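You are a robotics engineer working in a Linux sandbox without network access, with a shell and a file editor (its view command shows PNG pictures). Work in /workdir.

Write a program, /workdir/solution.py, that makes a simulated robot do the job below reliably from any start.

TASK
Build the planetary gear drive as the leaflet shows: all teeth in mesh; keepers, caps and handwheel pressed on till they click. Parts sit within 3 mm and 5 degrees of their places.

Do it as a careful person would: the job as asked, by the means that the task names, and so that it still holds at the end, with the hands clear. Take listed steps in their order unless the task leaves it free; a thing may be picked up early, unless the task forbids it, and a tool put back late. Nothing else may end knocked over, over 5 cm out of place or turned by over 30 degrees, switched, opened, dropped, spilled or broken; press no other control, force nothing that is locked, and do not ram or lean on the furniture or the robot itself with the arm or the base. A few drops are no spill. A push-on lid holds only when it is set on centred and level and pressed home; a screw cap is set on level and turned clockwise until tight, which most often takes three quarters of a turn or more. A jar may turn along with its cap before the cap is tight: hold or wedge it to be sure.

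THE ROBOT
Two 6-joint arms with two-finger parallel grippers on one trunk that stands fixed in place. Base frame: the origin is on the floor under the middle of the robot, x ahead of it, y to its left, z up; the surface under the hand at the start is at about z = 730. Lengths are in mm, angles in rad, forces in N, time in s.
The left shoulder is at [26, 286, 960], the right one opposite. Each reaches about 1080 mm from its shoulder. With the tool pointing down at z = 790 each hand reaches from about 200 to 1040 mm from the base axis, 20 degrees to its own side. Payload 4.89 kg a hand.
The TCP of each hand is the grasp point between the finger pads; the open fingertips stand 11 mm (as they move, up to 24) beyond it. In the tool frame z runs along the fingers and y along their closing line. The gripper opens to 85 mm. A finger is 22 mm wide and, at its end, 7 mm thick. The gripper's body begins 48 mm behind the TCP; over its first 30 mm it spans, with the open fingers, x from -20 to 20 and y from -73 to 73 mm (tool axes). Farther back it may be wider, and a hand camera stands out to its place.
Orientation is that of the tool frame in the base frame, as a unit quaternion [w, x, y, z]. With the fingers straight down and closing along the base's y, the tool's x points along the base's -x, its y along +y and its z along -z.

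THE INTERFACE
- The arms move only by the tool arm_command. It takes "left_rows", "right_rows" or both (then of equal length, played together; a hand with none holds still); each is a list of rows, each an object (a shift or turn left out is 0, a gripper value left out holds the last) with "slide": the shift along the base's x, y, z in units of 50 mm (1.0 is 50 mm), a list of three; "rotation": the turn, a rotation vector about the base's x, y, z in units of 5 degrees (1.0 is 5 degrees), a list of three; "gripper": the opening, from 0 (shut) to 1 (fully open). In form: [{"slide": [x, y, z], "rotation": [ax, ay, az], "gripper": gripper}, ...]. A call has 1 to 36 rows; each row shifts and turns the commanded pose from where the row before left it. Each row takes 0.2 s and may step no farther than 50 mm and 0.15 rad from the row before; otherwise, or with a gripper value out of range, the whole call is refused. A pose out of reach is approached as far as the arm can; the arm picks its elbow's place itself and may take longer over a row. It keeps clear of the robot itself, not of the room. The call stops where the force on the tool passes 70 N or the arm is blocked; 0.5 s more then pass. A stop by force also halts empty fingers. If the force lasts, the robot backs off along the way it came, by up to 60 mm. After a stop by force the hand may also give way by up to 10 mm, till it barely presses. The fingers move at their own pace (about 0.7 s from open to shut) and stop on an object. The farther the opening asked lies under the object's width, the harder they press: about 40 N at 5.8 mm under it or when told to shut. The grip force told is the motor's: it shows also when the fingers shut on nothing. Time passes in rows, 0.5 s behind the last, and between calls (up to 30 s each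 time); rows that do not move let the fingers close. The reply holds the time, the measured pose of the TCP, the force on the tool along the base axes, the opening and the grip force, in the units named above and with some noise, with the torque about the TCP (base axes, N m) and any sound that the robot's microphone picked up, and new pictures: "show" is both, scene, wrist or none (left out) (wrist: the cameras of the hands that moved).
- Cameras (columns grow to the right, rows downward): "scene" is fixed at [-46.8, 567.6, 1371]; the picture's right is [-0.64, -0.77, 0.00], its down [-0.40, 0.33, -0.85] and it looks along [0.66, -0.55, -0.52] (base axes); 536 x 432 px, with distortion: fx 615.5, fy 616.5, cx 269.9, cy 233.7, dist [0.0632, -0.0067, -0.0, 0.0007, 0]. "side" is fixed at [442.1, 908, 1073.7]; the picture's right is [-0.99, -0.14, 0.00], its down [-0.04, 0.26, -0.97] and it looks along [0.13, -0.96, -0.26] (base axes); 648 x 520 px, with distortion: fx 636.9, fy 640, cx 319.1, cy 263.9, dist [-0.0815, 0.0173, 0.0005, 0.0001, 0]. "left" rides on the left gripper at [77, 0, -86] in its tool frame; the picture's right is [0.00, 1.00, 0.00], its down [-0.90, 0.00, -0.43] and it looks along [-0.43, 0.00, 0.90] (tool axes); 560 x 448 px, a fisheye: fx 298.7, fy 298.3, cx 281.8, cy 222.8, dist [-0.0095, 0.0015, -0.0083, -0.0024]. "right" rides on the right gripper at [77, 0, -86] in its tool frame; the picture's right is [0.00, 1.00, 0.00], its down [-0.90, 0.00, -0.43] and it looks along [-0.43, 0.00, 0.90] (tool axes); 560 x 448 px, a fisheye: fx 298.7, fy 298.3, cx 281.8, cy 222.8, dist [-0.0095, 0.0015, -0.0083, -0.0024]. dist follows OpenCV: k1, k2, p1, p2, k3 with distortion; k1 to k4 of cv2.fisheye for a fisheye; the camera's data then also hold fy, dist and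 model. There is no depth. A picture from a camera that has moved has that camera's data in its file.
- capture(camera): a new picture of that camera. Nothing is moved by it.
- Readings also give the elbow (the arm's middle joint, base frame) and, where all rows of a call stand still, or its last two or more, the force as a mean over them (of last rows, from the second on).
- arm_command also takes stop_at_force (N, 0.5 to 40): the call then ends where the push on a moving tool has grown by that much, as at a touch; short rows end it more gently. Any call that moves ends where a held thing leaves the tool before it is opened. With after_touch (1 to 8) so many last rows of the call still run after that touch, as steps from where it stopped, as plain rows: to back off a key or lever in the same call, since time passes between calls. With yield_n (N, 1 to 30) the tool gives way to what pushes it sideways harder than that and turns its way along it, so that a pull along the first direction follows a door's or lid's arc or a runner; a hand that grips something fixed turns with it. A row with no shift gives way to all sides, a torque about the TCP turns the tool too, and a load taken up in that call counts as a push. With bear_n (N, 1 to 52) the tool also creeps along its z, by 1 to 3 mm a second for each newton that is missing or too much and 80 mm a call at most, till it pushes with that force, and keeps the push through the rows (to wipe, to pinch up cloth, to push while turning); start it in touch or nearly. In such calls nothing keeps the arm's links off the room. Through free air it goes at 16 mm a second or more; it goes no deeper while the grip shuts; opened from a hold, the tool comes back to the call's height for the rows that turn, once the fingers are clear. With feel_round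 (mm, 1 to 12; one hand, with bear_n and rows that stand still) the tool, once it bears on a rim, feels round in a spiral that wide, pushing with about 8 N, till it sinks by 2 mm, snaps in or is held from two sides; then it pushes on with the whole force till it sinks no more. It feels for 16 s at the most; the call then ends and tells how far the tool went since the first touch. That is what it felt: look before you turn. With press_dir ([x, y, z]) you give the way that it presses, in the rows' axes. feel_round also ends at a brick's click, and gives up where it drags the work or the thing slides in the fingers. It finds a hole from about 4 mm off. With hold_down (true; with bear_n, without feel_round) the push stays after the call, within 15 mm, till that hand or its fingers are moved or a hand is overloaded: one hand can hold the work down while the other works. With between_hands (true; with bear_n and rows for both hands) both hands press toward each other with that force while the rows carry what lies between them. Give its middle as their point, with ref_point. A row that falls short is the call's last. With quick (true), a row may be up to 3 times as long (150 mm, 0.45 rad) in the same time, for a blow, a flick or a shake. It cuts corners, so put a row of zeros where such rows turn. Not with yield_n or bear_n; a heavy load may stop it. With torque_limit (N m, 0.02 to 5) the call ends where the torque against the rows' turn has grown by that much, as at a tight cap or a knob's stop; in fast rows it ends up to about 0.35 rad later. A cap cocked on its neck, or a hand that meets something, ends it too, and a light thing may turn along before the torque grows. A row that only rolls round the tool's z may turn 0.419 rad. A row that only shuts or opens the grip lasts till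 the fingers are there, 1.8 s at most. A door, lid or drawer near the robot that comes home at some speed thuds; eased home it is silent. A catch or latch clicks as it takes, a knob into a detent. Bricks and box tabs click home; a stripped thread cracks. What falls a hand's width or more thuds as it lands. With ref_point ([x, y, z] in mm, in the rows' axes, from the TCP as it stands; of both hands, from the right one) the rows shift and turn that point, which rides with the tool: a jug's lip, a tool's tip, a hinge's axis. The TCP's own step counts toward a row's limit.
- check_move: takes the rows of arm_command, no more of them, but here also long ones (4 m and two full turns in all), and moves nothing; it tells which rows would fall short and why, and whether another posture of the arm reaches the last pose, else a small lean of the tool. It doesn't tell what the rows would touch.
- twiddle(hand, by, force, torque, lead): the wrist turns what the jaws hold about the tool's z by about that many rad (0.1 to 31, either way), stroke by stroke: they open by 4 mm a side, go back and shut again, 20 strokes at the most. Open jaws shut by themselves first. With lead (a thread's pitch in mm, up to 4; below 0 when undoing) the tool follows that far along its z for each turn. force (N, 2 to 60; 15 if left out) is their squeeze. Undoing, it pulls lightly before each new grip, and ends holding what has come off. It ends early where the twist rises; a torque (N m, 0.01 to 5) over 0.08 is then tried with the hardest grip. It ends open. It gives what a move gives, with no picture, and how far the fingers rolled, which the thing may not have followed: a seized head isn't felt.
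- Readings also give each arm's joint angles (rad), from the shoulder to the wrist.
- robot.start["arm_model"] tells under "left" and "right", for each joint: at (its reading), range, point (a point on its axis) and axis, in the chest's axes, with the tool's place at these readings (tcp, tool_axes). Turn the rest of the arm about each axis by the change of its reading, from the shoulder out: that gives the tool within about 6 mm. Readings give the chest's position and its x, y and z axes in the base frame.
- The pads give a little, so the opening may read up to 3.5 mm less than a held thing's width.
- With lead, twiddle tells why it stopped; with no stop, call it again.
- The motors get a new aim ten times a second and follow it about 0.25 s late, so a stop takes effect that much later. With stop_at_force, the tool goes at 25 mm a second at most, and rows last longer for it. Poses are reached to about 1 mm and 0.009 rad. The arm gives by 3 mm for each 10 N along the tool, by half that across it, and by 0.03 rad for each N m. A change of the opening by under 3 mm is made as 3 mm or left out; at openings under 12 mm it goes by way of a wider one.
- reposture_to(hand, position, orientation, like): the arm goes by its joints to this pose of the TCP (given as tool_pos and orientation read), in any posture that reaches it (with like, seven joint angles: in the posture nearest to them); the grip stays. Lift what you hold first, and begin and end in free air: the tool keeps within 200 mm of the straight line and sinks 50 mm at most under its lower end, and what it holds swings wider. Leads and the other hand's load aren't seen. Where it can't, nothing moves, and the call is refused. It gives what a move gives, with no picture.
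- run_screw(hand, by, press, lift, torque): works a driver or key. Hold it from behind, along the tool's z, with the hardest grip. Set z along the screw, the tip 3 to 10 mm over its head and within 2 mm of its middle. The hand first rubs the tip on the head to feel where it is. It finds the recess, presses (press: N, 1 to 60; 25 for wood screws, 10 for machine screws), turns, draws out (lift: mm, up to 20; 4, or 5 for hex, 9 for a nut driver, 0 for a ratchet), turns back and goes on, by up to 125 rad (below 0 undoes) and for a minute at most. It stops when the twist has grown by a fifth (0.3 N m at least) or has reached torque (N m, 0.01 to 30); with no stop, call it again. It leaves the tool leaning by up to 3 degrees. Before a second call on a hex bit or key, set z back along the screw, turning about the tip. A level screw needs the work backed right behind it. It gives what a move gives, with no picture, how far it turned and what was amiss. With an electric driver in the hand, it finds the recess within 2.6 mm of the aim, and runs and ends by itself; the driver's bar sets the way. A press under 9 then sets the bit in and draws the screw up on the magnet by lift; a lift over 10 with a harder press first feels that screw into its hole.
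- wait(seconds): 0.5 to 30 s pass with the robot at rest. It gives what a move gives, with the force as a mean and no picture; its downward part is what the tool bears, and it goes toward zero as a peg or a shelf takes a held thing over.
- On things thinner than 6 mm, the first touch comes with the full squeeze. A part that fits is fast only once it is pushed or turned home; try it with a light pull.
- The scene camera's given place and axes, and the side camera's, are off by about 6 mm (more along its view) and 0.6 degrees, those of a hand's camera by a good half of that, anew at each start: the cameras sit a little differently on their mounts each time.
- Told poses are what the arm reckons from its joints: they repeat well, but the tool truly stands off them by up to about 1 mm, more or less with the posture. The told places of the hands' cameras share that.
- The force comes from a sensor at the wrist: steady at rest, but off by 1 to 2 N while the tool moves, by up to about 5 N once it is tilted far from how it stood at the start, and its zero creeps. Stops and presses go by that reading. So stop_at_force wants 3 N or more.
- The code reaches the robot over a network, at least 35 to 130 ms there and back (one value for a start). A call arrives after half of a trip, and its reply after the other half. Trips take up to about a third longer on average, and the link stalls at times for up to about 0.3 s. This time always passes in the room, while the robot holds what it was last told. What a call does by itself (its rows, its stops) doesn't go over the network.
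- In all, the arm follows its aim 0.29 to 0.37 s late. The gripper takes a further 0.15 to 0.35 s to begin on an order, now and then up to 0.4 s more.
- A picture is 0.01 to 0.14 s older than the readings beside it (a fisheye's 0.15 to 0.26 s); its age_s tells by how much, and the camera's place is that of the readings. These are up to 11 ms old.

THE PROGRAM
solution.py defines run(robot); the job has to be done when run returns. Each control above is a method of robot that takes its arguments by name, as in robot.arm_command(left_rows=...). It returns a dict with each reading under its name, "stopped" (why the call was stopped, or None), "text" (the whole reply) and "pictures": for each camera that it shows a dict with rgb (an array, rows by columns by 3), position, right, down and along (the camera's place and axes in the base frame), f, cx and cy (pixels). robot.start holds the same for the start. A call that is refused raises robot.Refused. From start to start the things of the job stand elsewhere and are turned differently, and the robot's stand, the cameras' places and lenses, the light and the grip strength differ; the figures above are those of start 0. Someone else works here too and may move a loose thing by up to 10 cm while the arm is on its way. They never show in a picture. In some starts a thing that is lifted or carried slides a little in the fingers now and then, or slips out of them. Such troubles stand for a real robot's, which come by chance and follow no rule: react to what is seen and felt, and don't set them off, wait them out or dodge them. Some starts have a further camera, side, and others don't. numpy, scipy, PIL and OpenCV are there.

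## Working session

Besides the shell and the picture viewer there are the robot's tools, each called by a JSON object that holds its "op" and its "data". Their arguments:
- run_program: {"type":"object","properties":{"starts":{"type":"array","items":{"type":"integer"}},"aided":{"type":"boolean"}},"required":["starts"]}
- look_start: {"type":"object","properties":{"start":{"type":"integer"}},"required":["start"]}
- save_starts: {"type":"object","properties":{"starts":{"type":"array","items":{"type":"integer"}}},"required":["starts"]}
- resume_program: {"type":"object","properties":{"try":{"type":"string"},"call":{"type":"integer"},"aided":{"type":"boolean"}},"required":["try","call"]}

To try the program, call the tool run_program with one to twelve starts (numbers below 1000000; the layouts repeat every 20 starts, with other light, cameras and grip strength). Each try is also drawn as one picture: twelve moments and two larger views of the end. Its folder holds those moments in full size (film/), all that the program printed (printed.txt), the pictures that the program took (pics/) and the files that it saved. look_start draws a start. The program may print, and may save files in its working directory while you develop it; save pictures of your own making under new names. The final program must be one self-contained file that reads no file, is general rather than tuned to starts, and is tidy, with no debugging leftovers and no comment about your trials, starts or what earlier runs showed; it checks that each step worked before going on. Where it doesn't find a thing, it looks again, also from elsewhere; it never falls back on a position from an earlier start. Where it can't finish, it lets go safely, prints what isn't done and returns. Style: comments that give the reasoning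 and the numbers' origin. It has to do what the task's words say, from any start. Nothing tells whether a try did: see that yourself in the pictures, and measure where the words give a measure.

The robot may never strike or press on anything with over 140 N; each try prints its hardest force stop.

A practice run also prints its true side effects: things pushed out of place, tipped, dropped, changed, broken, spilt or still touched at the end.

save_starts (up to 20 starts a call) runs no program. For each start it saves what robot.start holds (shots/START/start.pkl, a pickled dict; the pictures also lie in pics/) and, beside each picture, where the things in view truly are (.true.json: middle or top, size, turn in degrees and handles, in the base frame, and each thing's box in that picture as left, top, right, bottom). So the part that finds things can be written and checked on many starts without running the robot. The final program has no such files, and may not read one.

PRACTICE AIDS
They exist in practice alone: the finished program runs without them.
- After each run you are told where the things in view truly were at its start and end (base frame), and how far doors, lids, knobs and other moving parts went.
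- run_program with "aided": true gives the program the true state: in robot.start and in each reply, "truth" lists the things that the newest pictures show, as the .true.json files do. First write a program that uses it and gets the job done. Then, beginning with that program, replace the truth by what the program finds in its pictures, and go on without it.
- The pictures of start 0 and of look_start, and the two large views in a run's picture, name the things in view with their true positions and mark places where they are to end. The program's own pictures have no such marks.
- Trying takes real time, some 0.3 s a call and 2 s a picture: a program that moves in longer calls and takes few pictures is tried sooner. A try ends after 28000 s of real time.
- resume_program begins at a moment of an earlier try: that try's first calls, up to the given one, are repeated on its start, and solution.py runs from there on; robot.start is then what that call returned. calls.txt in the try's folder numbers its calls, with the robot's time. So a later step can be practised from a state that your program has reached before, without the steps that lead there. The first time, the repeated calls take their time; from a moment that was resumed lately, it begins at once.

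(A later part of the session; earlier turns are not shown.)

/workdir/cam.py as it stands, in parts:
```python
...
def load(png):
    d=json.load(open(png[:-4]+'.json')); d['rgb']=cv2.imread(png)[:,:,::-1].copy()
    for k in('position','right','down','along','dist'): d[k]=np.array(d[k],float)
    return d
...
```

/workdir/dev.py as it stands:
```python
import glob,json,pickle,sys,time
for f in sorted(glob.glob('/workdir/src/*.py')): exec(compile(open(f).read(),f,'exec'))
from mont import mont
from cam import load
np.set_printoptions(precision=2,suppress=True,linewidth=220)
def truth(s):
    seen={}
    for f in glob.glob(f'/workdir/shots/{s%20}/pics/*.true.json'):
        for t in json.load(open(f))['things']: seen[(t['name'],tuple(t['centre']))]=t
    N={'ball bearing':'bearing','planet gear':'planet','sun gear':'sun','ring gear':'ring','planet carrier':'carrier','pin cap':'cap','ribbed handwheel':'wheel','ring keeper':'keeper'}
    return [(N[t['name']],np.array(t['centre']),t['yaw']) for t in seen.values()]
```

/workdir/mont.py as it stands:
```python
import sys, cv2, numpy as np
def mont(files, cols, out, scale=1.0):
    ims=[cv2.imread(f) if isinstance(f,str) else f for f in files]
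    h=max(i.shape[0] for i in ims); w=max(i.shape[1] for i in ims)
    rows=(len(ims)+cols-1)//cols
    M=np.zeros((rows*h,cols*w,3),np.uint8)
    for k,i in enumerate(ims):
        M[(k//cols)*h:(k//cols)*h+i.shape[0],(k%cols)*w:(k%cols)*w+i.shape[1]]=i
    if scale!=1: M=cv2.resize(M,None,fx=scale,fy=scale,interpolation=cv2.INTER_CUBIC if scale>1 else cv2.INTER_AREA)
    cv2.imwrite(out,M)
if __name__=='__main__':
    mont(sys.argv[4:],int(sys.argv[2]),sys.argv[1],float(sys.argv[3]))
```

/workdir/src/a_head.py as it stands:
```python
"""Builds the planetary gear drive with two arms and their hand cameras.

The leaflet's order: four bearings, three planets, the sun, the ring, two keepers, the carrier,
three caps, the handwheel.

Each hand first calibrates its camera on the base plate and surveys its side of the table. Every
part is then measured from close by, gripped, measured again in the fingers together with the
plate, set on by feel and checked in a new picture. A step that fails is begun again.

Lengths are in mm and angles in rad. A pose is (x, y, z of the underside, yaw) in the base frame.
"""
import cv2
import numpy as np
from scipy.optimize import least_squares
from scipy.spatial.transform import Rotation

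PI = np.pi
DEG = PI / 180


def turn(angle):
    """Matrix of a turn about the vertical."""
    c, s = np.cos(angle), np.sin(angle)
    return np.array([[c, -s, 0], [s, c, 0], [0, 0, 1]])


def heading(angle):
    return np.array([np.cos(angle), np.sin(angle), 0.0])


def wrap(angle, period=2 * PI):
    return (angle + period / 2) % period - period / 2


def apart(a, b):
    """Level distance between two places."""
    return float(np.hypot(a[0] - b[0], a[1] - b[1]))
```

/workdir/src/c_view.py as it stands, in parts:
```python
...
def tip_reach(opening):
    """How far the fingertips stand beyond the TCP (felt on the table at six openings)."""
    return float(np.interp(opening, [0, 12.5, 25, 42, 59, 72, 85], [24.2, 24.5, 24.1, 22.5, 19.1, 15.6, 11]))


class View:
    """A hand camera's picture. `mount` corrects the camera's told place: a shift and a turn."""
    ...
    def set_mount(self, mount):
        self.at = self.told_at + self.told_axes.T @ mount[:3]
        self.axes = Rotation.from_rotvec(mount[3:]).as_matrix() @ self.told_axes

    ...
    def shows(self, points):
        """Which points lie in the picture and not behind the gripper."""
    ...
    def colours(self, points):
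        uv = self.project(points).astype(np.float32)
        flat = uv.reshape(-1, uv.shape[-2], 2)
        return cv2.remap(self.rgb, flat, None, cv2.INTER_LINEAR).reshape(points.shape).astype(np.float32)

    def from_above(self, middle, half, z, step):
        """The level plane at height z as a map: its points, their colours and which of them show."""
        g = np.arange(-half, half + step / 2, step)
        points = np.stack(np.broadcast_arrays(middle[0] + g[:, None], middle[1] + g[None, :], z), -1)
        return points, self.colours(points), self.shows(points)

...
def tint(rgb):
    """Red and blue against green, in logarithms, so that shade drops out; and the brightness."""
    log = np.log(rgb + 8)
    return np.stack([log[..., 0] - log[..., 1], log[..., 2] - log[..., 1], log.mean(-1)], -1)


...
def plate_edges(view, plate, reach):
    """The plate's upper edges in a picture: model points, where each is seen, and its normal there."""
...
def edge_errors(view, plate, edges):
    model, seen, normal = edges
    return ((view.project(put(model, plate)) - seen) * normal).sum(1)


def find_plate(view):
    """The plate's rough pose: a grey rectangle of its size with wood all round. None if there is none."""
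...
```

View /workdir/v/a.png

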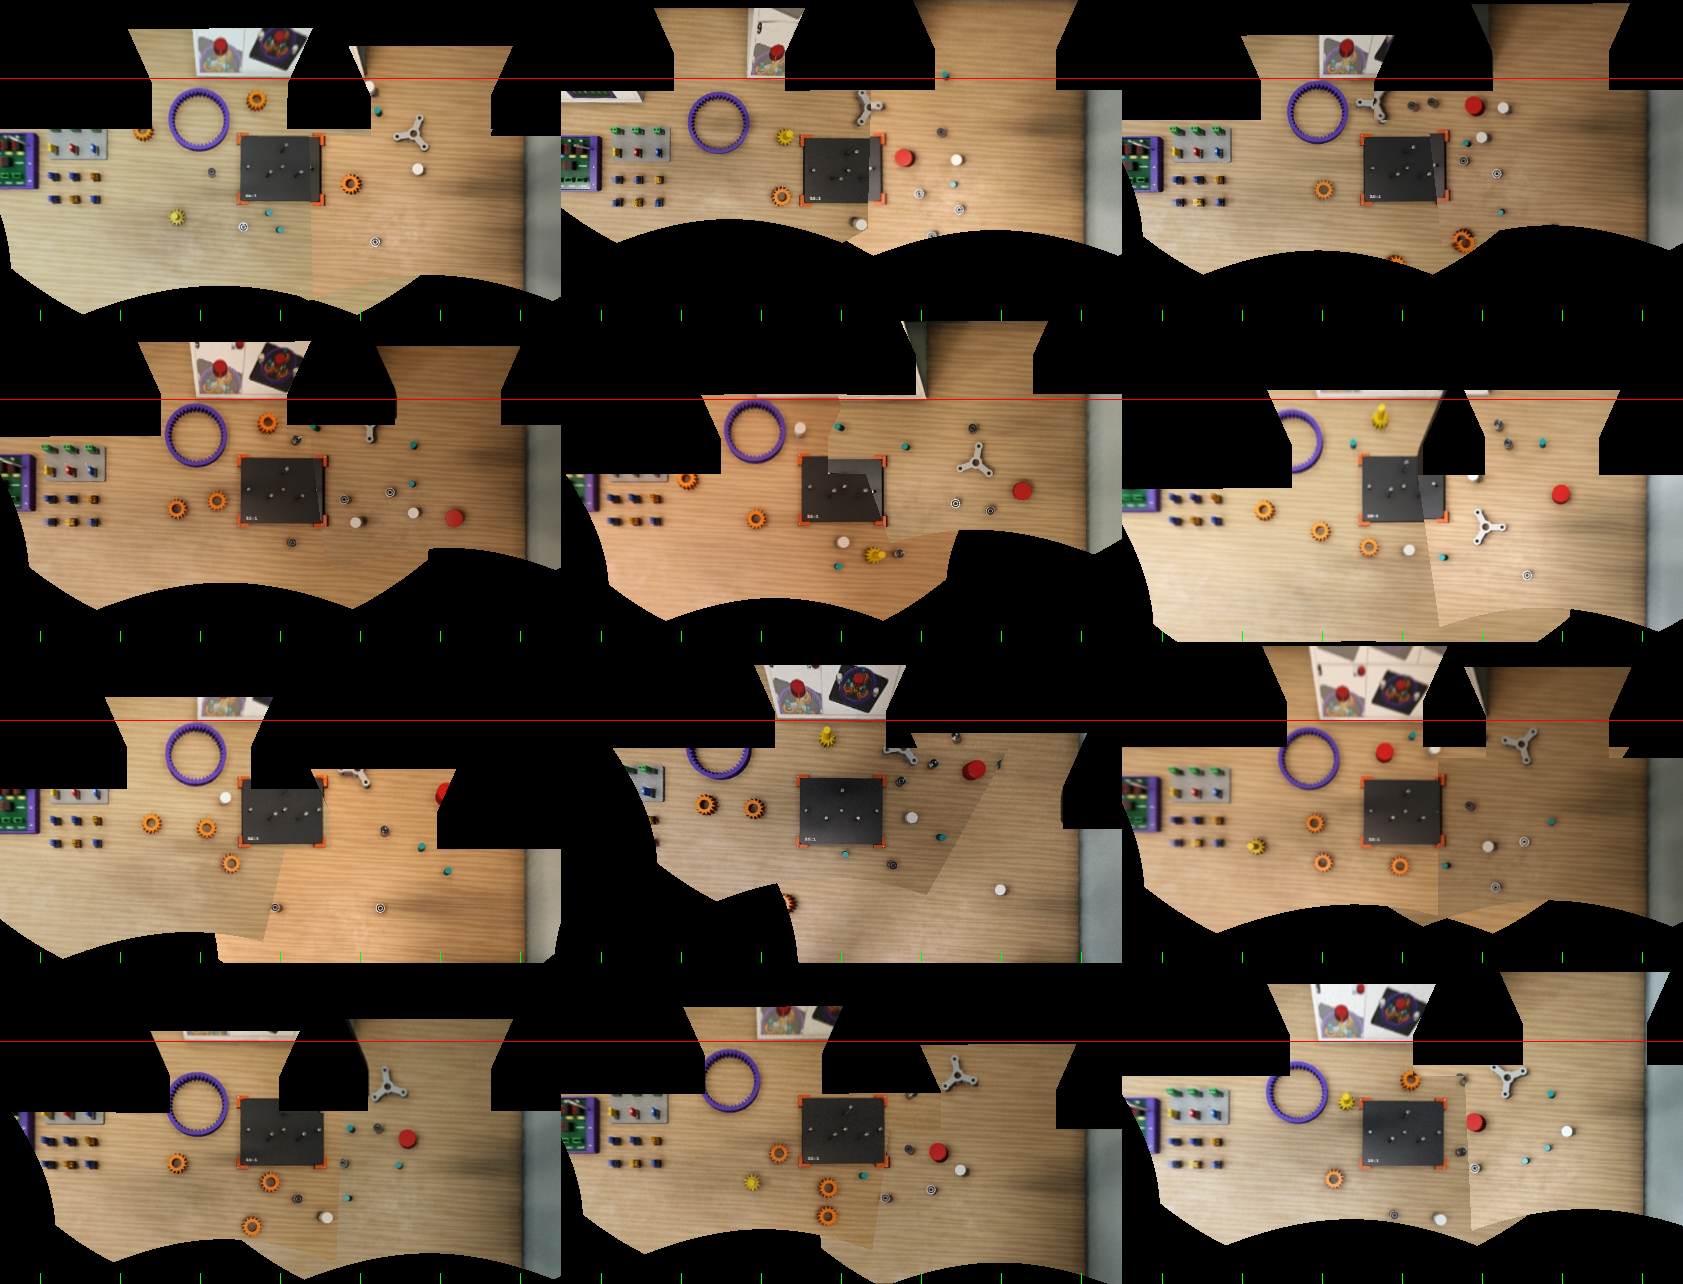

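```bash
cd /workdir; cat > src/e_hand.py <<'EOF'
# ---------------------------------------------------------------------------------------------
# The arms
# ---------------------------------------------------------------------------------------------

class Trouble(Exception):
    """A step did not go as planned. The hand is made free and the step is begun again."""


def tool_axes(yaw, lean=0.0):
    """The tool's axes: fingers down, leaned about the closing line (tips away from the camera), then turned."""
    return turn(yaw) @ Rotation.from_rotvec([0, -lean, 0]).as_matrix() @ TOOL_DOWN


class Hand:
    """One arm. Rows are relative to the commanded pose, which no reading tells, so it is tracked here."""

    def __init__(self, robot, side):
        self.robot, self.side = robot, side
        self.sign = 1 if side == 'left' else -1
        self.reply = robot.start
        self.lift = 0.0             # told height minus true height over the table, found by touch
        self.mount = np.zeros(6)
        self.edge_bias = 0.0
        self.plate = None           # the plate's pose as this arm reckons it
        self.pos, self.axes = self.reading()
        self.yaw, self.lean = float(np.arctan2(-self.axes[0, 1], self.axes[1, 1])), 0.0
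        self.asked = self.width()

    def reading(self):
        w, x, y, z = self.reply[self.side + '_orientation']
        return np.array(self.reply[self.side + '_tool_pos']) - [0, 0, self.lift], Rotation.from_quat([x, y, z, w]).as_matrix()

    def width(self):
        return float(self.reply[self.side + '_gripper_width'])

    def force(self):
        return np.array(self.reply[self.side + '_ft_force'], float)

    def send(self, rows, **options):
        self.reply = self.robot.arm_command(**{self.side + '_rows': rows}, **options)
        note(self, rows, options)  #DEV

    def follow(self, share):
        """Draws the tracked pose toward the reading, which scatters by 0.3 mm about the commanded one."""
        pos, axes = self.reading()
        self.pos = self.pos + share * (pos - self.pos)
        off = Rotation.from_matrix(axes @ self.axes.T).as_rotvec()
        self.axes = Rotation.from_rotvec(share * off).as_matrix() @ self.axes
        if share == 1:
            self.yaw += wrap(np.arctan2(-axes[0, 1], axes[1, 1]) - self.yaw)
            self.lean = float(np.arctan2(axes[:, 2] @ heading(self.yaw), -axes[2, 2]))

    def move(self, pos=None, yaw=None, lean=None, opening=None, step=40.0, rest=1, **options):
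        """Goes straight to a pose. Returns False if the call was stopped or fell short."""
        pos = self.pos if pos is None else np.array(pos, float)
        yaw = self.yaw if yaw is None else yaw
        lean = self.lean if lean is None else lean
        count = int(max(1, np.ceil(np.linalg.norm(pos - self.pos) / step),
                        np.ceil(np.hypot(yaw - self.yaw, lean - self.lean) / 0.13)))
        rows, axes = [], self.axes
        for k in np.arange(1, count + 1) / count:
            following = tool_axes(self.yaw + k * (yaw - self.yaw), self.lean + k * (lean - self.lean))
            rotation = Rotation.from_matrix(following @ axes.T).as_rotvec() / (5 * DEG)
            rows.append({'slide': ((pos - self.pos) / count / 50).tolist(), 'rotation': rotation.tolist()})
            axes = following
        if opening is not None:
            self.asked = opening
            rows[0]['gripper'] = float(np.clip(opening / 85, 0, 1))
        rows += [{'slide': [0, 0, 0]}] * rest       # lets the arm, which follows 0.35 s late, come to rest
        for first in range(0, len(rows), 36):
            self.send(rows[first:first + 36], **options)
            if self.reply['stopped']:
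                break
        short = np.linalg.norm(self.reading()[0] - pos) > 4 or 'out of reach' in self.reply['text']
        if self.reply['stopped'] or short:
            self.follow(1)
            return False
        self.pos, self.axes, self.yaw, self.lean = pos, axes, yaw, lean
        self.follow(0.3)
        return True

    def go(self, pos=None, **options):
        """A move through free air, which has to arrive."""
        if not self.move(pos, **options):
            raise Trouble('the %s arm did not arrive: %s' % (self.side, self.reply['stopped'] or 'out of reach'))

    def at_height(self, z):
        return np.r_[self.pos[:2], z]

    def grip(self, opening):
        """A row that only works the fingers lasts till they are there. Returns the opening reached."""
        self.asked = opening
        self.send([{'gripper': float(np.clip(opening / 85, 0, 1))}])
        return self.width()

    def view_of(self, picture):
        picture = dict(picture, position=np.array(picture['position']) - [0, 0, self.lift])
        return View(picture, self.width(), self.mount)

    def look(self):
        # The picture is up to 0.26 s older than its pose, so the arm has to have stood still that long.
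        self.send([{'slide': [0, 0, 0]}], show='wrist')
        keep(self, self.reply['pictures'][self.side])  #DEV
        return self.view_of(self.reply['pictures'][self.side])

    def plate_in(self, view):
        """The plate's pose by this picture; where little of its edge shows, the calibrated pose prevails."""
        edges = plate_edges(view, self.plate, 3)
        spread = np.array([0.4, 0.4, 0.3, 0.003])

        def errors(change):
            return np.r_[0.3 * (edge_errors(view, self.plate + change * spread, edges) + self.edge_bias), 0.15 * change]

        return self.plate + spread * least_squares(errors, np.zeros(4), loss='cauchy', f_scale=0.1).x

    def calibrate(self, views, plate):
        """Finds the camera's true seat on the hand, and the plate, from pictures of the plate's edges."""
        def unpack(x):
            for view in views:
                view.set_mount(x[:6] * [1, 1, 1, 0.01, 0.01, 0.01])
            return np.array([x[6], x[7], plate[2], 0.01 * x[8]])

        def errors(x):
            pose = unpack(x)
            # The last terms hold the mount near its told place and the blur's edge shift near zero.
            return np.concatenate([edge_errors(v, pose, e) + x[9] for v, e in zip(views, edges)] + [0.05 * x[:6], x[9:]])

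        x = np.r_[np.zeros(6), plate[:2], 100 * plate[3], 0]
        for reach in (20, 10, 5, 3, 2):
            pose = unpack(x)
            edges = [plate_edges(view, pose, reach) for view in views]
            x = least_squares(errors, x, loss='cauchy', f_scale=reach / 6).x
        misfit = np.abs(errors(x))
        print('cal', self.side, x.round(2), len(misfit), np.median(misfit).round(2), self.lift)  #DEV
        if len(misfit) < 60 * len(views) or np.median(misfit) > 0.5:
            raise Trouble("the plate's edges don't fit the pictures")
        self.plate, self.mount, self.edge_bias = unpack(x), x[:6] * [1, 1, 1, 0.01, 0.01, 0.01], x[9]


EOF
cat > devhooks.py <<'EOF'
import pickle as _pk, re as _re, atexit as _ae
np.set_printoptions(precision=2, suppress=True, linewidth=200)
_KEPT = []; _TR = open('trace.txt', 'w'); _N = [0]; TAG = ['']
def keep(hand, pic):
    _KEPT.append(1)
    with open('views.pkl', 'ab') as f:
        _pk.dump(dict(n=len(_KEPT) - 1, call=_N[0], side=hand.side, tag=TAG[0], pic=dict(pic, rgb=cv2.imencode('.png', pic['rgb'])[1]), width=hand.width(), mount=hand.mount, lift=hand.lift, plate=hand.plate, truth=hand.reply.get('truth')), f)
    _TR.write('   view %d\n' % (len(_KEPT) - 1))
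def note(hand, rows, options):
    _N[0] += 1; r = hand.reply; s = hand.side
    extra = [l for l in r['text'].split('\n') if not _re.match(r'(t:|left_|right_|chest|left joints allow|right joints allow)', l)]
    _TR.write('%d t%.0f %s n%d %s pos%s yaw%.0f F%s M%s w%.1f g%.0f %s\n' % (_N[0], r['t'], s[0], len(rows), {k: v for k, v in options.items() if k != 'show'} or '', hand.reading()[0], np.degrees(hand.yaw), r[s + '_ft_force'], r[s + '_moment'], hand.width(), r[s + '_grip_force'], ' | '.join(extra)))
    _TR.flush()
def log(*a):
    _TR.write('# ' + ' '.join(str(np.round(x, 2)) if isinstance(x, (float, np.ndarray, np.floating)) else str(x) for x in a) + '\n'); _TR.flush()
EOF
cat > build.py <<'EOF'
import glob,sys
final='final' in sys.argv
extra=[a for a in sys.argv[1:] if a.endswith('.py')]
out=''
for f in sorted(glob.glob('/workdir/src/*.py')):
    out+=open(f).read()
    if f.endswith('a_head.py') and not final: out+=open('/workdir/devhooks.py').read()
for f in extra: out+='\n'+open(f).read()
if final: out=''.join(l for l in out.splitlines(True) if '#DEV' not in l).rstrip()+'\n'
compile(out,'solution.py','exec')
open('/workdir/solution.py','w').write(out)
EOF
cat > t_survey.py <<'EOF'
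def run(robot):
    hands=[Hand(robot,s) for s in('left','right')]
    plate=find_plate(hands[0].view_of(robot.start['pictures']['left']))
    for h in hands:
        h.go(put([-55,-55,200],plate),yaw=0,opening=30)
        h.go(put([-55,-55,tip_reach(30)+14],plate))
        h.move(h.pos-[0,0,25],step=2,stop_at_force=4)
        h.lift=h.reading()[0][2]-tip_reach(h.width())-plate[2]; h.follow(1)
        h.go(h.pos+[0,0,80]); h.grip(85)
        V=[]; TAG[0]='cal'
        for x,y,z,yaw in((-60,0,160,0),(-60,-70,180,0),(0,-65,180,90),(-60,70,180,0),(0,65,180,-90),(-60,0,250,0),(50,0,250,0)):
            h.go(put([x,y,z],plate)-tool_axes(yaw*DEG)@CAMERA_AT,yaw=yaw*DEG); V.append(h.look())
        h.calibrate(V,plate)
        print([(h.plate_in(v)-h.plate)*[1,1,1,100] for v in V])
        TAG[0]='survey'
        ys=(60,280) if h.sign>0 else (-160,-380)
        for x,y in((60,0),(-110,0),(-270,0),(-270,1),(-110,1),(60,1)):
            h.go(put([x,ys[y],292],plate)-tool_axes(0)@CAMERA_AT); h.look()
        h.go([420,h.sign*420,1000])
EOF
python3 build.py t_survey.py
```

```text
(no output)
```

{"op": "run_program", "data": {"starts": [2,6,8,10,15]}}

```text
start 2: the program ran to its end; ended at 107 s after 64 calls; force stops 0; side effects: none; picture: runs/007_start2/film.png
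truly, at the start (base frame, mm): ball bearing middle [781.0, -62.0, 735.0], turned 33.0 degrees; ball bearing middle [772.0, -12.0, 735.0], turned -8.0 degrees; ball bearing middle [604.0, -222.0, 735.0], turned -132.0 degrees; ball bearing middle [636.0, -139.0, 735.0], turned -150.0 degrees; planet gear middle [387.0, 35.0, 736.0], turned -47.0 degrees; planet gear middle [442.0, -135.0, 736.0], turned -79.0 degrees; planet gear middle [575.0, 211.0, 736.0], turned 47.0 degrees; sun gear middle [316.0, 117.0, 747.0], turned 136.0 degrees; ring gear middle [766.0, 225.0, 736.0], turned -90.0 degrees; planet carrier middle [785.0, 92.0, 735.0], turned -6.0 degrees; pin cap middle [469.0, -359.0, 736.0], turned -159.0 degrees; pin cap middle [680.0, -146.0, 736.0], turned 34.0 degrees; pin cap middle [508.0, -230.0, 736.0], turned -72.0 degrees; ribbed handwheel middle [770.0, -167.0, 738.0], turned 171.0 degrees; ring keeper middle [691.0, -189.0, 740.0], turned 69.0 degrees; ring keeper middle [761.0, -241.0, 740.0], turned 93.0 degrees
truly, at the end (base frame, mm): ball bearing middle [781.0, -62.0, 735.0], turned 33.0 degrees; ball bearing middle [772.0, -12.0, 735.0], turned -8.0 degrees; ball bearing middle [604.0, -222.0, 735.0], turned -132.0 degrees; ball bearing middle [636.0, -139.0, 735.0], turned -150.0 degrees; planet gear middle [387.0, 35.0, 736.0], turned -47.0 degrees; planet gear middle [442.0, -135.0, 736.0], turned -79.0 degrees; planet gear middle [575.0, 211.0, 736.0], turned 47.0 degrees; sun gear middle [316.0, 117.0, 747.0], turned 136.0 degrees; ring gear middle [766.0, 225.0, 736.0], turned -90.0 degrees; planet carrier middle [785.0, 92.0, 735.0], turned -6.0 degrees; pin cap middle [469.0, -359.0, 736.0], turned -159.0 degrees; pin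 cap middle [680.0, -146.0, 736.0], turned 34.0 degrees; pin cap middle [508.0, -230.0, 736.0], turned -72.0 degrees; ribbed handwheel middle [770.0, -167.0, 738.0], turned 171.0 degrees; ring keeper middle [691.0, -189.0, 740.0], turned 69.0 degrees; ring keeper middle [761.0, -241.0, 740.0], turned 93.0 degrees
plate score 0.9870831
cal left [  2.35   6.44   0.33   0.48   0.29  -0.64 624.83  10.15  -0.12  -0.05] 1428 0.13 -0.09176470588238317
[array([-0.03,  0.23,  0.05, -0.06]), array([-0.02,  0.17, -0.18,  0.03]), array([ 0.11, -0.2 ,  0.02, -0.02]), array([0.04, 0.28, 0.1 , 0.03]), array([-0.13, -0.18,  0.19, -0.03]), array([-0.  , -0.08, -0.05, -0.04]), array([ 0.05,  0.05, -0.13,  0.1 ])]
cal right [  2.13   0.07  -3.72  -0.5   -0.52  -0.53 625.3   10.29   0.04  -0.02] 1424 0.12 -0.13882352941175213
[array([-0.08,  0.13,  0.1 , -0.03]), array([ 0.11, -0.28,  0.24, -0.06]), array([ 0.01,  0.16, -0.11, -0.01]), array([-0.01,  0.15, -0.25,  0.08]), array([ 0.02,  0.01,  0.18, -0.03]), array([-0.01, -0.09, -0.19, -0.16]), array([ 0.04, -0.19, -0.18,  0.02])]

start 6: the program ran to its end; ended at 111 s after 64 calls; force stops 0; side effects: none; picture: runs/007_start6/film.png
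truly, at the start (base frame, mm): ball bearing middle [465.0, -126.0, 735.0], turned 116.0 degrees; ball bearing middle [577.0, -356.0, 735.0], turned -91.0 degrees; ball bearing middle [778.0, -314.0, 735.0], turned 62.0 degrees; ball bearing middle [595.0, -272.0, 735.0], turned 23.0 degrees; planet gear middle [733.0, 353.0, 736.0], turned 67.0 degrees; planet gear middle [649.0, 392.0, 736.0], turned -107.0 degrees; planet gear middle [551.0, 223.0, 736.0], turned -103.0 degrees; sun gear middle [462.0, -64.0, 747.0], turned 145.0 degrees; ring gear middle [766.0, 225.0, 736.0], turned -90.0 degrees; planet carrier middle [691.0, -312.0, 735.0], turned 20.0 degrees; pin cap middle [434.0, 22.0, 736.0], turned 132.0 degrees; pin cap middle [784.0, 16.0, 736.0], turned 124.0 degrees; pin cap middle [735.0, -149.0, 736.0], turned 156.0 degrees; ribbed handwheel middle [625.0, -433.0, 738.0], turned 48.0 degrees; ring keeper middle [492.0, 15.0, 740.0], turned 25.0 degrees; ring keeper middle [762.0, 117.0, 740.0], turned -87.0 degrees
truly, at the end (base frame, mm): ball bearing middle [465.0, -126.0, 735.0], turned 116.0 degrees; ball bearing middle [577.0, -356.0, 735.0], turned -91.0 degrees; ball bearing middle [778.0, -314.0, 735.0], turned 62.0 degrees; ball bearing middle [595.0, -272.0, 735.0], turned 23.0 degrees; planet gear middle [733.0, 353.0, 736.0], turned 67.0 degrees; planet gear middle [649.0, 392.0, 736.0], turned -107.0 degrees; planet gear middle [551.0, 223.0, 736.0], turned -103.0 degrees; sun gear middle [462.0, -64.0, 747.0], turned 145.0 degrees; ring gear middle [766.0, 225.0, 736.0], turned -90.0 degrees; planet carrier middle [691.0, -312.0, 735.0], turned 20.0 degrees; pin cap middle [434.0, 22.0, 736.0], turned 132.0 degrees; pin cap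 middle [784.0, 16.0, 736.0], turned 124.0 degrees; pin cap middle [735.0, -149.0, 736.0], turned 156.0 degrees; ribbed handwheel middle [625.0, -433.0, 738.0], turned 48.0 degrees; ring keeper middle [492.0, 15.0, 740.0], turned 25.0 degrees; ring keeper middle [762.0, 117.0, 740.0], turned -87.0 degrees
plate score 0.7373239
cal left [ -0.72   0.98  -0.38   0.23   0.18  -0.38 625.13   9.77  -0.07  -0.01] 1404 0.09 -0.1670588235293735
[array([-0.03,  0.06, -0.  ,  0.04]), array([ 0.07, -0.09,  0.07, -0.03]), array([-0.02, -0.01,  0.04, -0.03]), array([ 0.05, -0.01,  0.09,  0.09]), array([-0.01,  0.03,  0.01, -0.03]), array([-0.08,  0.02, -0.1 , -0.09]), array([ 0.12, -0.04, -0.2 ,  0.06])]
cal right [  0.42   2.36   1.72   0.12  -0.85  -0.57 624.96  10.64   0.33  -0.  ] 1413 0.1 0.3329411764706265
[array([ 0.06, -0.07,  0.02, -0.05]), array([-0.01, -0.14,  0.07, -0.03]), array([-0.05,  0.02,  0.01, -0.01]), array([-0.02,  0.16, -0.08,  0.  ]), array([0.  , 0.08, 0.03, 0.05]), array([ 0.04, -0.15,  0.06, -0.  ]), array([-0.07, -0.02, -0.01,  0.03])]

start 8: the program ran to its end; ended at 111 s after 64 calls; force stops 0; side effects: none; picture: runs/007_start8/film.png
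truly, at the start (base frame, mm): ball bearing middle [505.0, -298.0, 735.0], turned 116.0 degrees; ball bearing middle [875.0, -226.0, 735.0], turned -148.0 degrees; ball bearing middle [802.0, -152.0, 735.0], turned 151.0 degrees; ball bearing middle [829.0, -249.0, 735.0], turned -51.0 degrees; planet gear middle [621.0, 213.0, 736.0], turned 78.0 degrees; planet gear middle [673.0, 351.0, 736.0], turned -135.0 degrees; planet gear middle [581.0, 94.0, 736.0], turned 39.0 degrees; sun gear middle [894.0, 66.0, 747.0], turned -90.0 degrees; ring gear middle [842.0, 283.0, 736.0], turned 80.0 degrees; planet carrier middle [623.0, -206.0, 735.0], turned 179.0 degrees; pin cap middle [836.0, 132.0, 736.0], turned -9.0 degrees; pin cap middle [831.0, -334.0, 736.0], turned 170.0 degrees; pin cap middle [548.0, -90.0, 736.0], turned 128.0 degrees; ribbed handwheel middle [704.0, -379.0, 738.0], turned -50.0 degrees; ring keeper middle [745.0, -169.0, 740.0], turned 170.0 degrees; ring keeper middle [571.0, -2.0, 740.0], turned 6.0 degrees
truly, at the end (base frame, mm): ball bearing middle [505.0, -298.0, 735.0], turned 116.0 degrees; ball bearing middle [875.0, -226.0, 735.0], turned -148.0 degrees; ball bearing middle [802.0, -152.0, 735.0], turned 151.0 degrees; ball bearing middle [829.0, -249.0, 735.0], turned -51.0 degrees; planet gear middle [621.0, 213.0, 736.0], turned 78.0 degrees; planet gear middle [673.0, 351.0, 736.0], turned -135.0 degrees; planet gear middle [581.0, 94.0, 736.0], turned 39.0 degrees; sun gear middle [894.0, 66.0, 747.0], turned -90.0 degrees; ring gear middle [842.0, 283.0, 736.0], turned 80.0 degrees; planet carrier middle [623.0, -206.0, 735.0], turned 179.0 degrees; pin cap middle [836.0, 132.0, 736.0], turned -9.0 degrees; pin cap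 middle [831.0, -334.0, 736.0], turned 170.0 degrees; pin cap middle [548.0, -90.0, 736.0], turned 128.0 degrees; ribbed handwheel middle [704.0, -379.0, 738.0], turned -50.0 degrees; ring keeper middle [745.0, -169.0, 740.0], turned 170.0 degrees; ring keeper middle [571.0, -2.0, 740.0], turned 6.0 degrees
plate score 0.79938054
cal left [ -6.63   3.54   0.32  -0.09  -0.2   -0.29 725.1    9.67  -0.07  -0.14] 1420 0.11 0.02352941176479817
[array([-0.03,  0.13,  0.13, -0.11]), array([-0.02, -0.18,  0.01, -0.02]), array([-0.05, -0.02,  0.17,  0.06]), array([ 0.09, -0.02, -0.05,  0.11]), array([ 0.01,  0.04, -0.13,  0.03]), array([ 0.01, -0.16, -0.16, -0.08]), array([ 0.07,  0.09, -0.04,  0.1 ])]
cal right [ -1.01  -3.04  -4.44  -0.03  -0.63   0.29 725.02  10.45   0.09  -0.12] 1424 0.14 -0.01999999999998181
[array([ 0.07, -0.05, -0.08,  0.01]), array([-0.08, -0.24,  0.04, -0.08]), array([-0.11,  0.21,  0.21, -0.02]), array([ 0.08, -0.14,  0.06,  0.14]), array([ 0.05,  0.21, -0.02,  0.08]), array([ 0.04, -0.07,  0.02, -0.05]), array([-0.04,  0.26,  0.16, -0.01])]

start 10: the program crashed; ended at 35 s after 18 calls; force stops 0; side effects: none; picture: runs/007_start10/film.png
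truly, at the start (base frame, mm): ball bearing middle [883.0, -69.0, 735.0], turned -127.0 degrees; ball bearing middle [480.0, -333.0, 735.0], turned -142.0 degrees; ball bearing middle [481.0, -75.0, 735.0], turned 17.0 degrees; ball bearing middle [671.0, -343.0, 735.0], turned 36.0 degrees; planet gear middle [695.0, 235.0, 736.0], turned 146.0 degrees; planet gear middle [595.0, 39.0, 736.0], turned -143.0 degrees; planet gear middle [682.0, 99.0, 736.0], turned -156.0 degrees; sun gear middle [886.0, -147.0, 747.0], turned -158.0 degrees; ring gear middle [866.0, 125.0, 736.0], turned -90.0 degrees; planet carrier middle [824.0, -266.0, 735.0], turned 1.0 degrees; pin cap middle [902.0, -244.0, 736.0], turned 51.0 degrees; pin cap middle [572.0, -498.0, 736.0], turned 77.0 degrees; pin cap middle [631.0, -434.0, 736.0], turned -35.0 degrees; ribbed handwheel middle [761.0, -491.0, 738.0], turned 14.0 degrees; ring keeper middle [752.0, 55.0, 740.0], turned 99.0 degrees; ring keeper middle [923.0, -338.0, 740.0], turned 140.0 degrees
truly, at the end (base frame, mm): ball bearing middle [883.0, -69.0, 735.0], turned -127.0 degrees; ball bearing middle [480.0, -333.0, 735.0], turned -142.0 degrees; ball bearing middle [481.0, -75.0, 735.0], turned 17.0 degrees; ball bearing middle [671.0, -343.0, 735.0], turned 36.0 degrees; planet gear middle [695.0, 235.0, 736.0], turned 146.0 degrees; planet gear middle [595.0, 39.0, 736.0], turned -143.0 degrees; planet gear middle [682.0, 99.0, 736.0], turned -156.0 degrees; sun gear middle [886.0, -147.0, 747.0], turned -158.0 degrees; ring gear middle [866.0, 125.0, 736.0], turned -90.0 degrees; planet carrier middle [824.0, -266.0, 735.0], turned 1.0 degrees; pin cap middle [902.0, -244.0, 736.0], turned 51.0 degrees; pin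 cap middle [572.0, -498.0, 736.0], turned 77.0 degrees; pin cap middle [631.0, -434.0, 736.0], turned -35.0 degrees; ribbed handwheel middle [761.0, -491.0, 738.0], turned 14.0 degrees; ring keeper middle [752.0, 55.0, 740.0], turned 99.0 degrees; ring keeper middle [923.0, -338.0, 740.0], turned 140.0 degrees
plate score 0.74008644
Traceback (most recent call last):
  File "solution.py", line 457, in run
    h.go(put([x,y,z],plate)-tool_axes(yaw*DEG)@CAMERA_AT,yaw=yaw*DEG); V.append(h.look())
    ~~~~^^^^^^^^^^^^^^^^^^^^^^^^^^^^^^^^^^^^^^^^^^^^^^^^^^^^^^^^^^^^^
  File "solution.py", line 390, in go
    raise Trouble('the %s arm did not arrive: %s' % (self.side, self.reply['stopped'] or 'out of reach'))
<run_path>.Trouble: the left arm did not arrive: out of reach

start 15: the program ran to its end; ended at 115 s after 64 calls; force stops 0; side effects: none; picture: runs/007_start15/film.png
truly, at the start (base frame, mm): ball bearing middle [461.0, -162.0, 735.0], turned 43.0 degrees; ball bearing middle [759.0, -95.0, 735.0], turned -138.0 degrees; ball bearing middle [442.0, -336.0, 735.0], turned -46.0 degrees; ball bearing middle [431.0, -43.0, 735.0], turned 130.0 degrees; planet gear middle [374.0, 271.0, 736.0], turned 36.0 degrees; planet gear middle [471.0, 144.0, 736.0], turned 161.0 degrees; planet gear middle [587.0, 149.0, 736.0], turned -31.0 degrees; sun gear middle [710.0, 24.0, 747.0], turned -40.0 degrees; ring gear middle [716.0, 175.0, 736.0], turned -90.0 degrees; planet carrier middle [732.0, -334.0, 735.0], turned -171.0 degrees; pin cap middle [305.0, -16.0, 736.0], turned 146.0 degrees; pin cap middle [442.0, 82.0, 736.0], turned 63.0 degrees; pin cap middle [705.0, -75.0, 736.0], turned -114.0 degrees; ribbed handwheel middle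 [617.0, -388.0, 738.0], turned 115.0 degrees; ring keeper middle [657.0, -179.0, 740.0], turned -111.0 degrees; ring keeper middle [412.0, 33.0, 740.0], turned -5.0 degrees
truly, at the end (base frame, mm): ball bearing middle [461.0, -162.0, 735.0], turned 43.0 degrees; ball bearing middle [759.0, -95.0, 735.0], turned -138.0 degrees; ball bearing middle [442.0, -336.0, 735.0], turned -46.0 degrees; ball bearing middle [431.0, -43.0, 735.0], turned 130.0 degrees; planet gear middle [374.0, 271.0, 736.0], turned 36.0 degrees; planet gear middle [471.0, 144.0, 736.0], turned 161.0 degrees; planet gear middle [587.0, 149.0, 736.0], turned -31.0 degrees; sun gear middle [710.0, 24.0, 747.0], turned -40.0 degrees; ring gear middle [716.0, 175.0, 736.0], turned -90.0 degrees; planet carrier middle [732.0, -334.0, 735.0], turned -171.0 degrees; pin cap middle [305.0, -16.0, 736.0], turned 146.0 degrees; pin cap middle [442.0, 82.0, 736.0], turned 63.0 degrees; pin cap middle [705.0, -75.0, 736.0], turned -114.0 degrees; ribbed handwheel middle [617.0, -388.0, 738.0], turned 115.0 degrees; ring keeper middle [657.0, -179.0, 740.0], turned -111.0 degrees; ring keeper middle [412.0, 33.0, 740.0], turned -5.0 degrees
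plate score 0.9273522
cal left [ -1.87   0.45   2.38  -0.19  -0.54  -0.35 575.69 -40.04   0.11   0.09] 1421 0.1 0.07058823529416713
[array([0.03, 0.02, 0.02, 0.03]), array([-0.2 ,  0.1 , -0.04,  0.06]), array([ 0.11,  0.02, -0.12, -0.07]), array([-0.04,  0.03,  0.06,  0.03]), array([ 0.01, -0.15,  0.03,  0.04]), array([-0.01, -0.09, -0.04, -0.1 ]), array([ 0.1 ,  0.16, -0.33,  0.08])]
cal right [  0.68   3.12   4.32   0.29  -0.04  -0.46 575.07 -40.45  -0.09   0.25] 1378 0.12 -0.22941176470590108
[array([ 0.08,  0.01, -0.03, -0.03]), array([-0.01,  0.22,  0.12, -0.05]), array([-0.03,  0.  , -0.07,  0.02]), array([-0.07,  0.04, -0.14, -0.02]), array([-0.  ,  0.06,  0.18,  0.04]), array([ 0.02, -0.31, -0.24, -0.04]), array([ 0.15, -0.1 , -0.09,  0.09])]
```

```bash
cd /workdir; cat >> dev.py <<'EOF'
def views(run,tag=None):
    out=[]
    with open(f'/workdir/runs/{run}/views.pkl','rb') as f:
        while True:
            try: d=pickle.load(f)
            except EOFError: break
            d['pic']['rgb']=cv2.imdecode(d['pic']['rgb'],1)
            p=dict(d['pic'],position=np.array(d['pic']['position'])-[0,0,d['lift']])
            v=View(p,d['width'],d['mount']); v.info=d
            if tag is None or d['tag']==tag: out.append(v)
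    return out
EOF
python3 - <<'EOF'
from dev import *
from collections import defaultdict
S=defaultdict(list); crops=defaultdict(list)
for s in (2,6,8,15):
    for v in views(f'007_start{s}','survey'):
        for n,c,yaw in truth(s):
            z={'keeper':751,'wheel':746,'sun':742}.get(n,742); r={'bearing':7.5,'planet':15.5,'sun':10,'ring':71,'carrier':11.5,'cap':4,'wheel':12,'keeper':7}[n]
            if n=='carrier': c=c-np.r_[heading(yaw*DEG)]*10
            P=arc(r,z,24,c[:2])[:,:3]; B=arc({'ring':85,'carrier':60}.get(n,38),735,48,c[:2])[:,:3]
            if not v.shows(P).all() or apart(c,v.at)>260: continue
            f=np.median(v.colours(P),0); b=np.median(v.colours(B)[v.shows(B)],0)
            S[n].append(np.r_[tint(f)-tint(b),tint(b)])
            if n=='bearing': crops[n].append(v.from_above(c,20,741,0.4)[1].astype(np.uint8)[:,:,::-1])
for n,a in S.items():
    a=np.array(a); print(n,len(a),'min',a.min(0),'med',np.median(a,0),'max',a.max(0))
mont(crops['bearing'],16,'v/a.png')
EOF
```

```text
bearing 54 min [-0.29  0.15 -1.49  0.13 -0.46  4.53] med [-0.14  0.24 -0.97  0.21 -0.34  4.93] max [-0.05  0.34 -0.28  0.36 -0.18  5.39]
ring 9 min [ 0.07  0.72 -0.37  0.14 -0.41  4.71] med [ 0.09  1.11 -0.31  0.2  -0.29  4.85] max [ 0.12  1.23 -0.25  0.34 -0.2   5.16]
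carrier 12 min [-0.03 -0.04 -0.35  0.13 -0.42  4.35] med [ 0.    0.01 -0.19  0.22 -0.34  4.9 ] max [ 0.05  0.05 -0.01  0.24 -0.19  5.38]
cap 42 min [-1.63  0.18 -0.48  0.11 -0.46  4.52] med [-1.32  0.29 -0.36  0.21 -0.33  4.92] max [-0.48  0.36  0.06  0.38 -0.17  5.41]
wheel 14 min [ 0.42  0.15 -0.8   0.16 -0.41  4.54] med [ 1.33  0.2  -0.71  0.23 -0.34  4.86] max [ 1.44  0.27 -0.02  0.26 -0.2   5.22]
planet 37 min [ 0.02 -1.04 -0.38  0.12 -0.41  4.78] med [ 0.26 -0.63 -0.21  0.19 -0.3   4.98] max [ 0.43 -0.16  0.01  0.33 -0.17  5.42]
sun 13 min [-0.03 -1.62 -0.6   0.15 -0.46  4.7 ] med [-0.01 -1.39 -0.33  0.2  -0.32  4.89] max [ 0.06 -0.53 -0.11  0.34 -0.23  5.25]
keeper 31 min [-0.23  0.16  0.13  0.11 -0.43  4.55] med [-0.17  0.26  0.43  0.2  -0.31  4.98] max [-0.11  0.32  0.64  0.37 -0.16  5.44]
```

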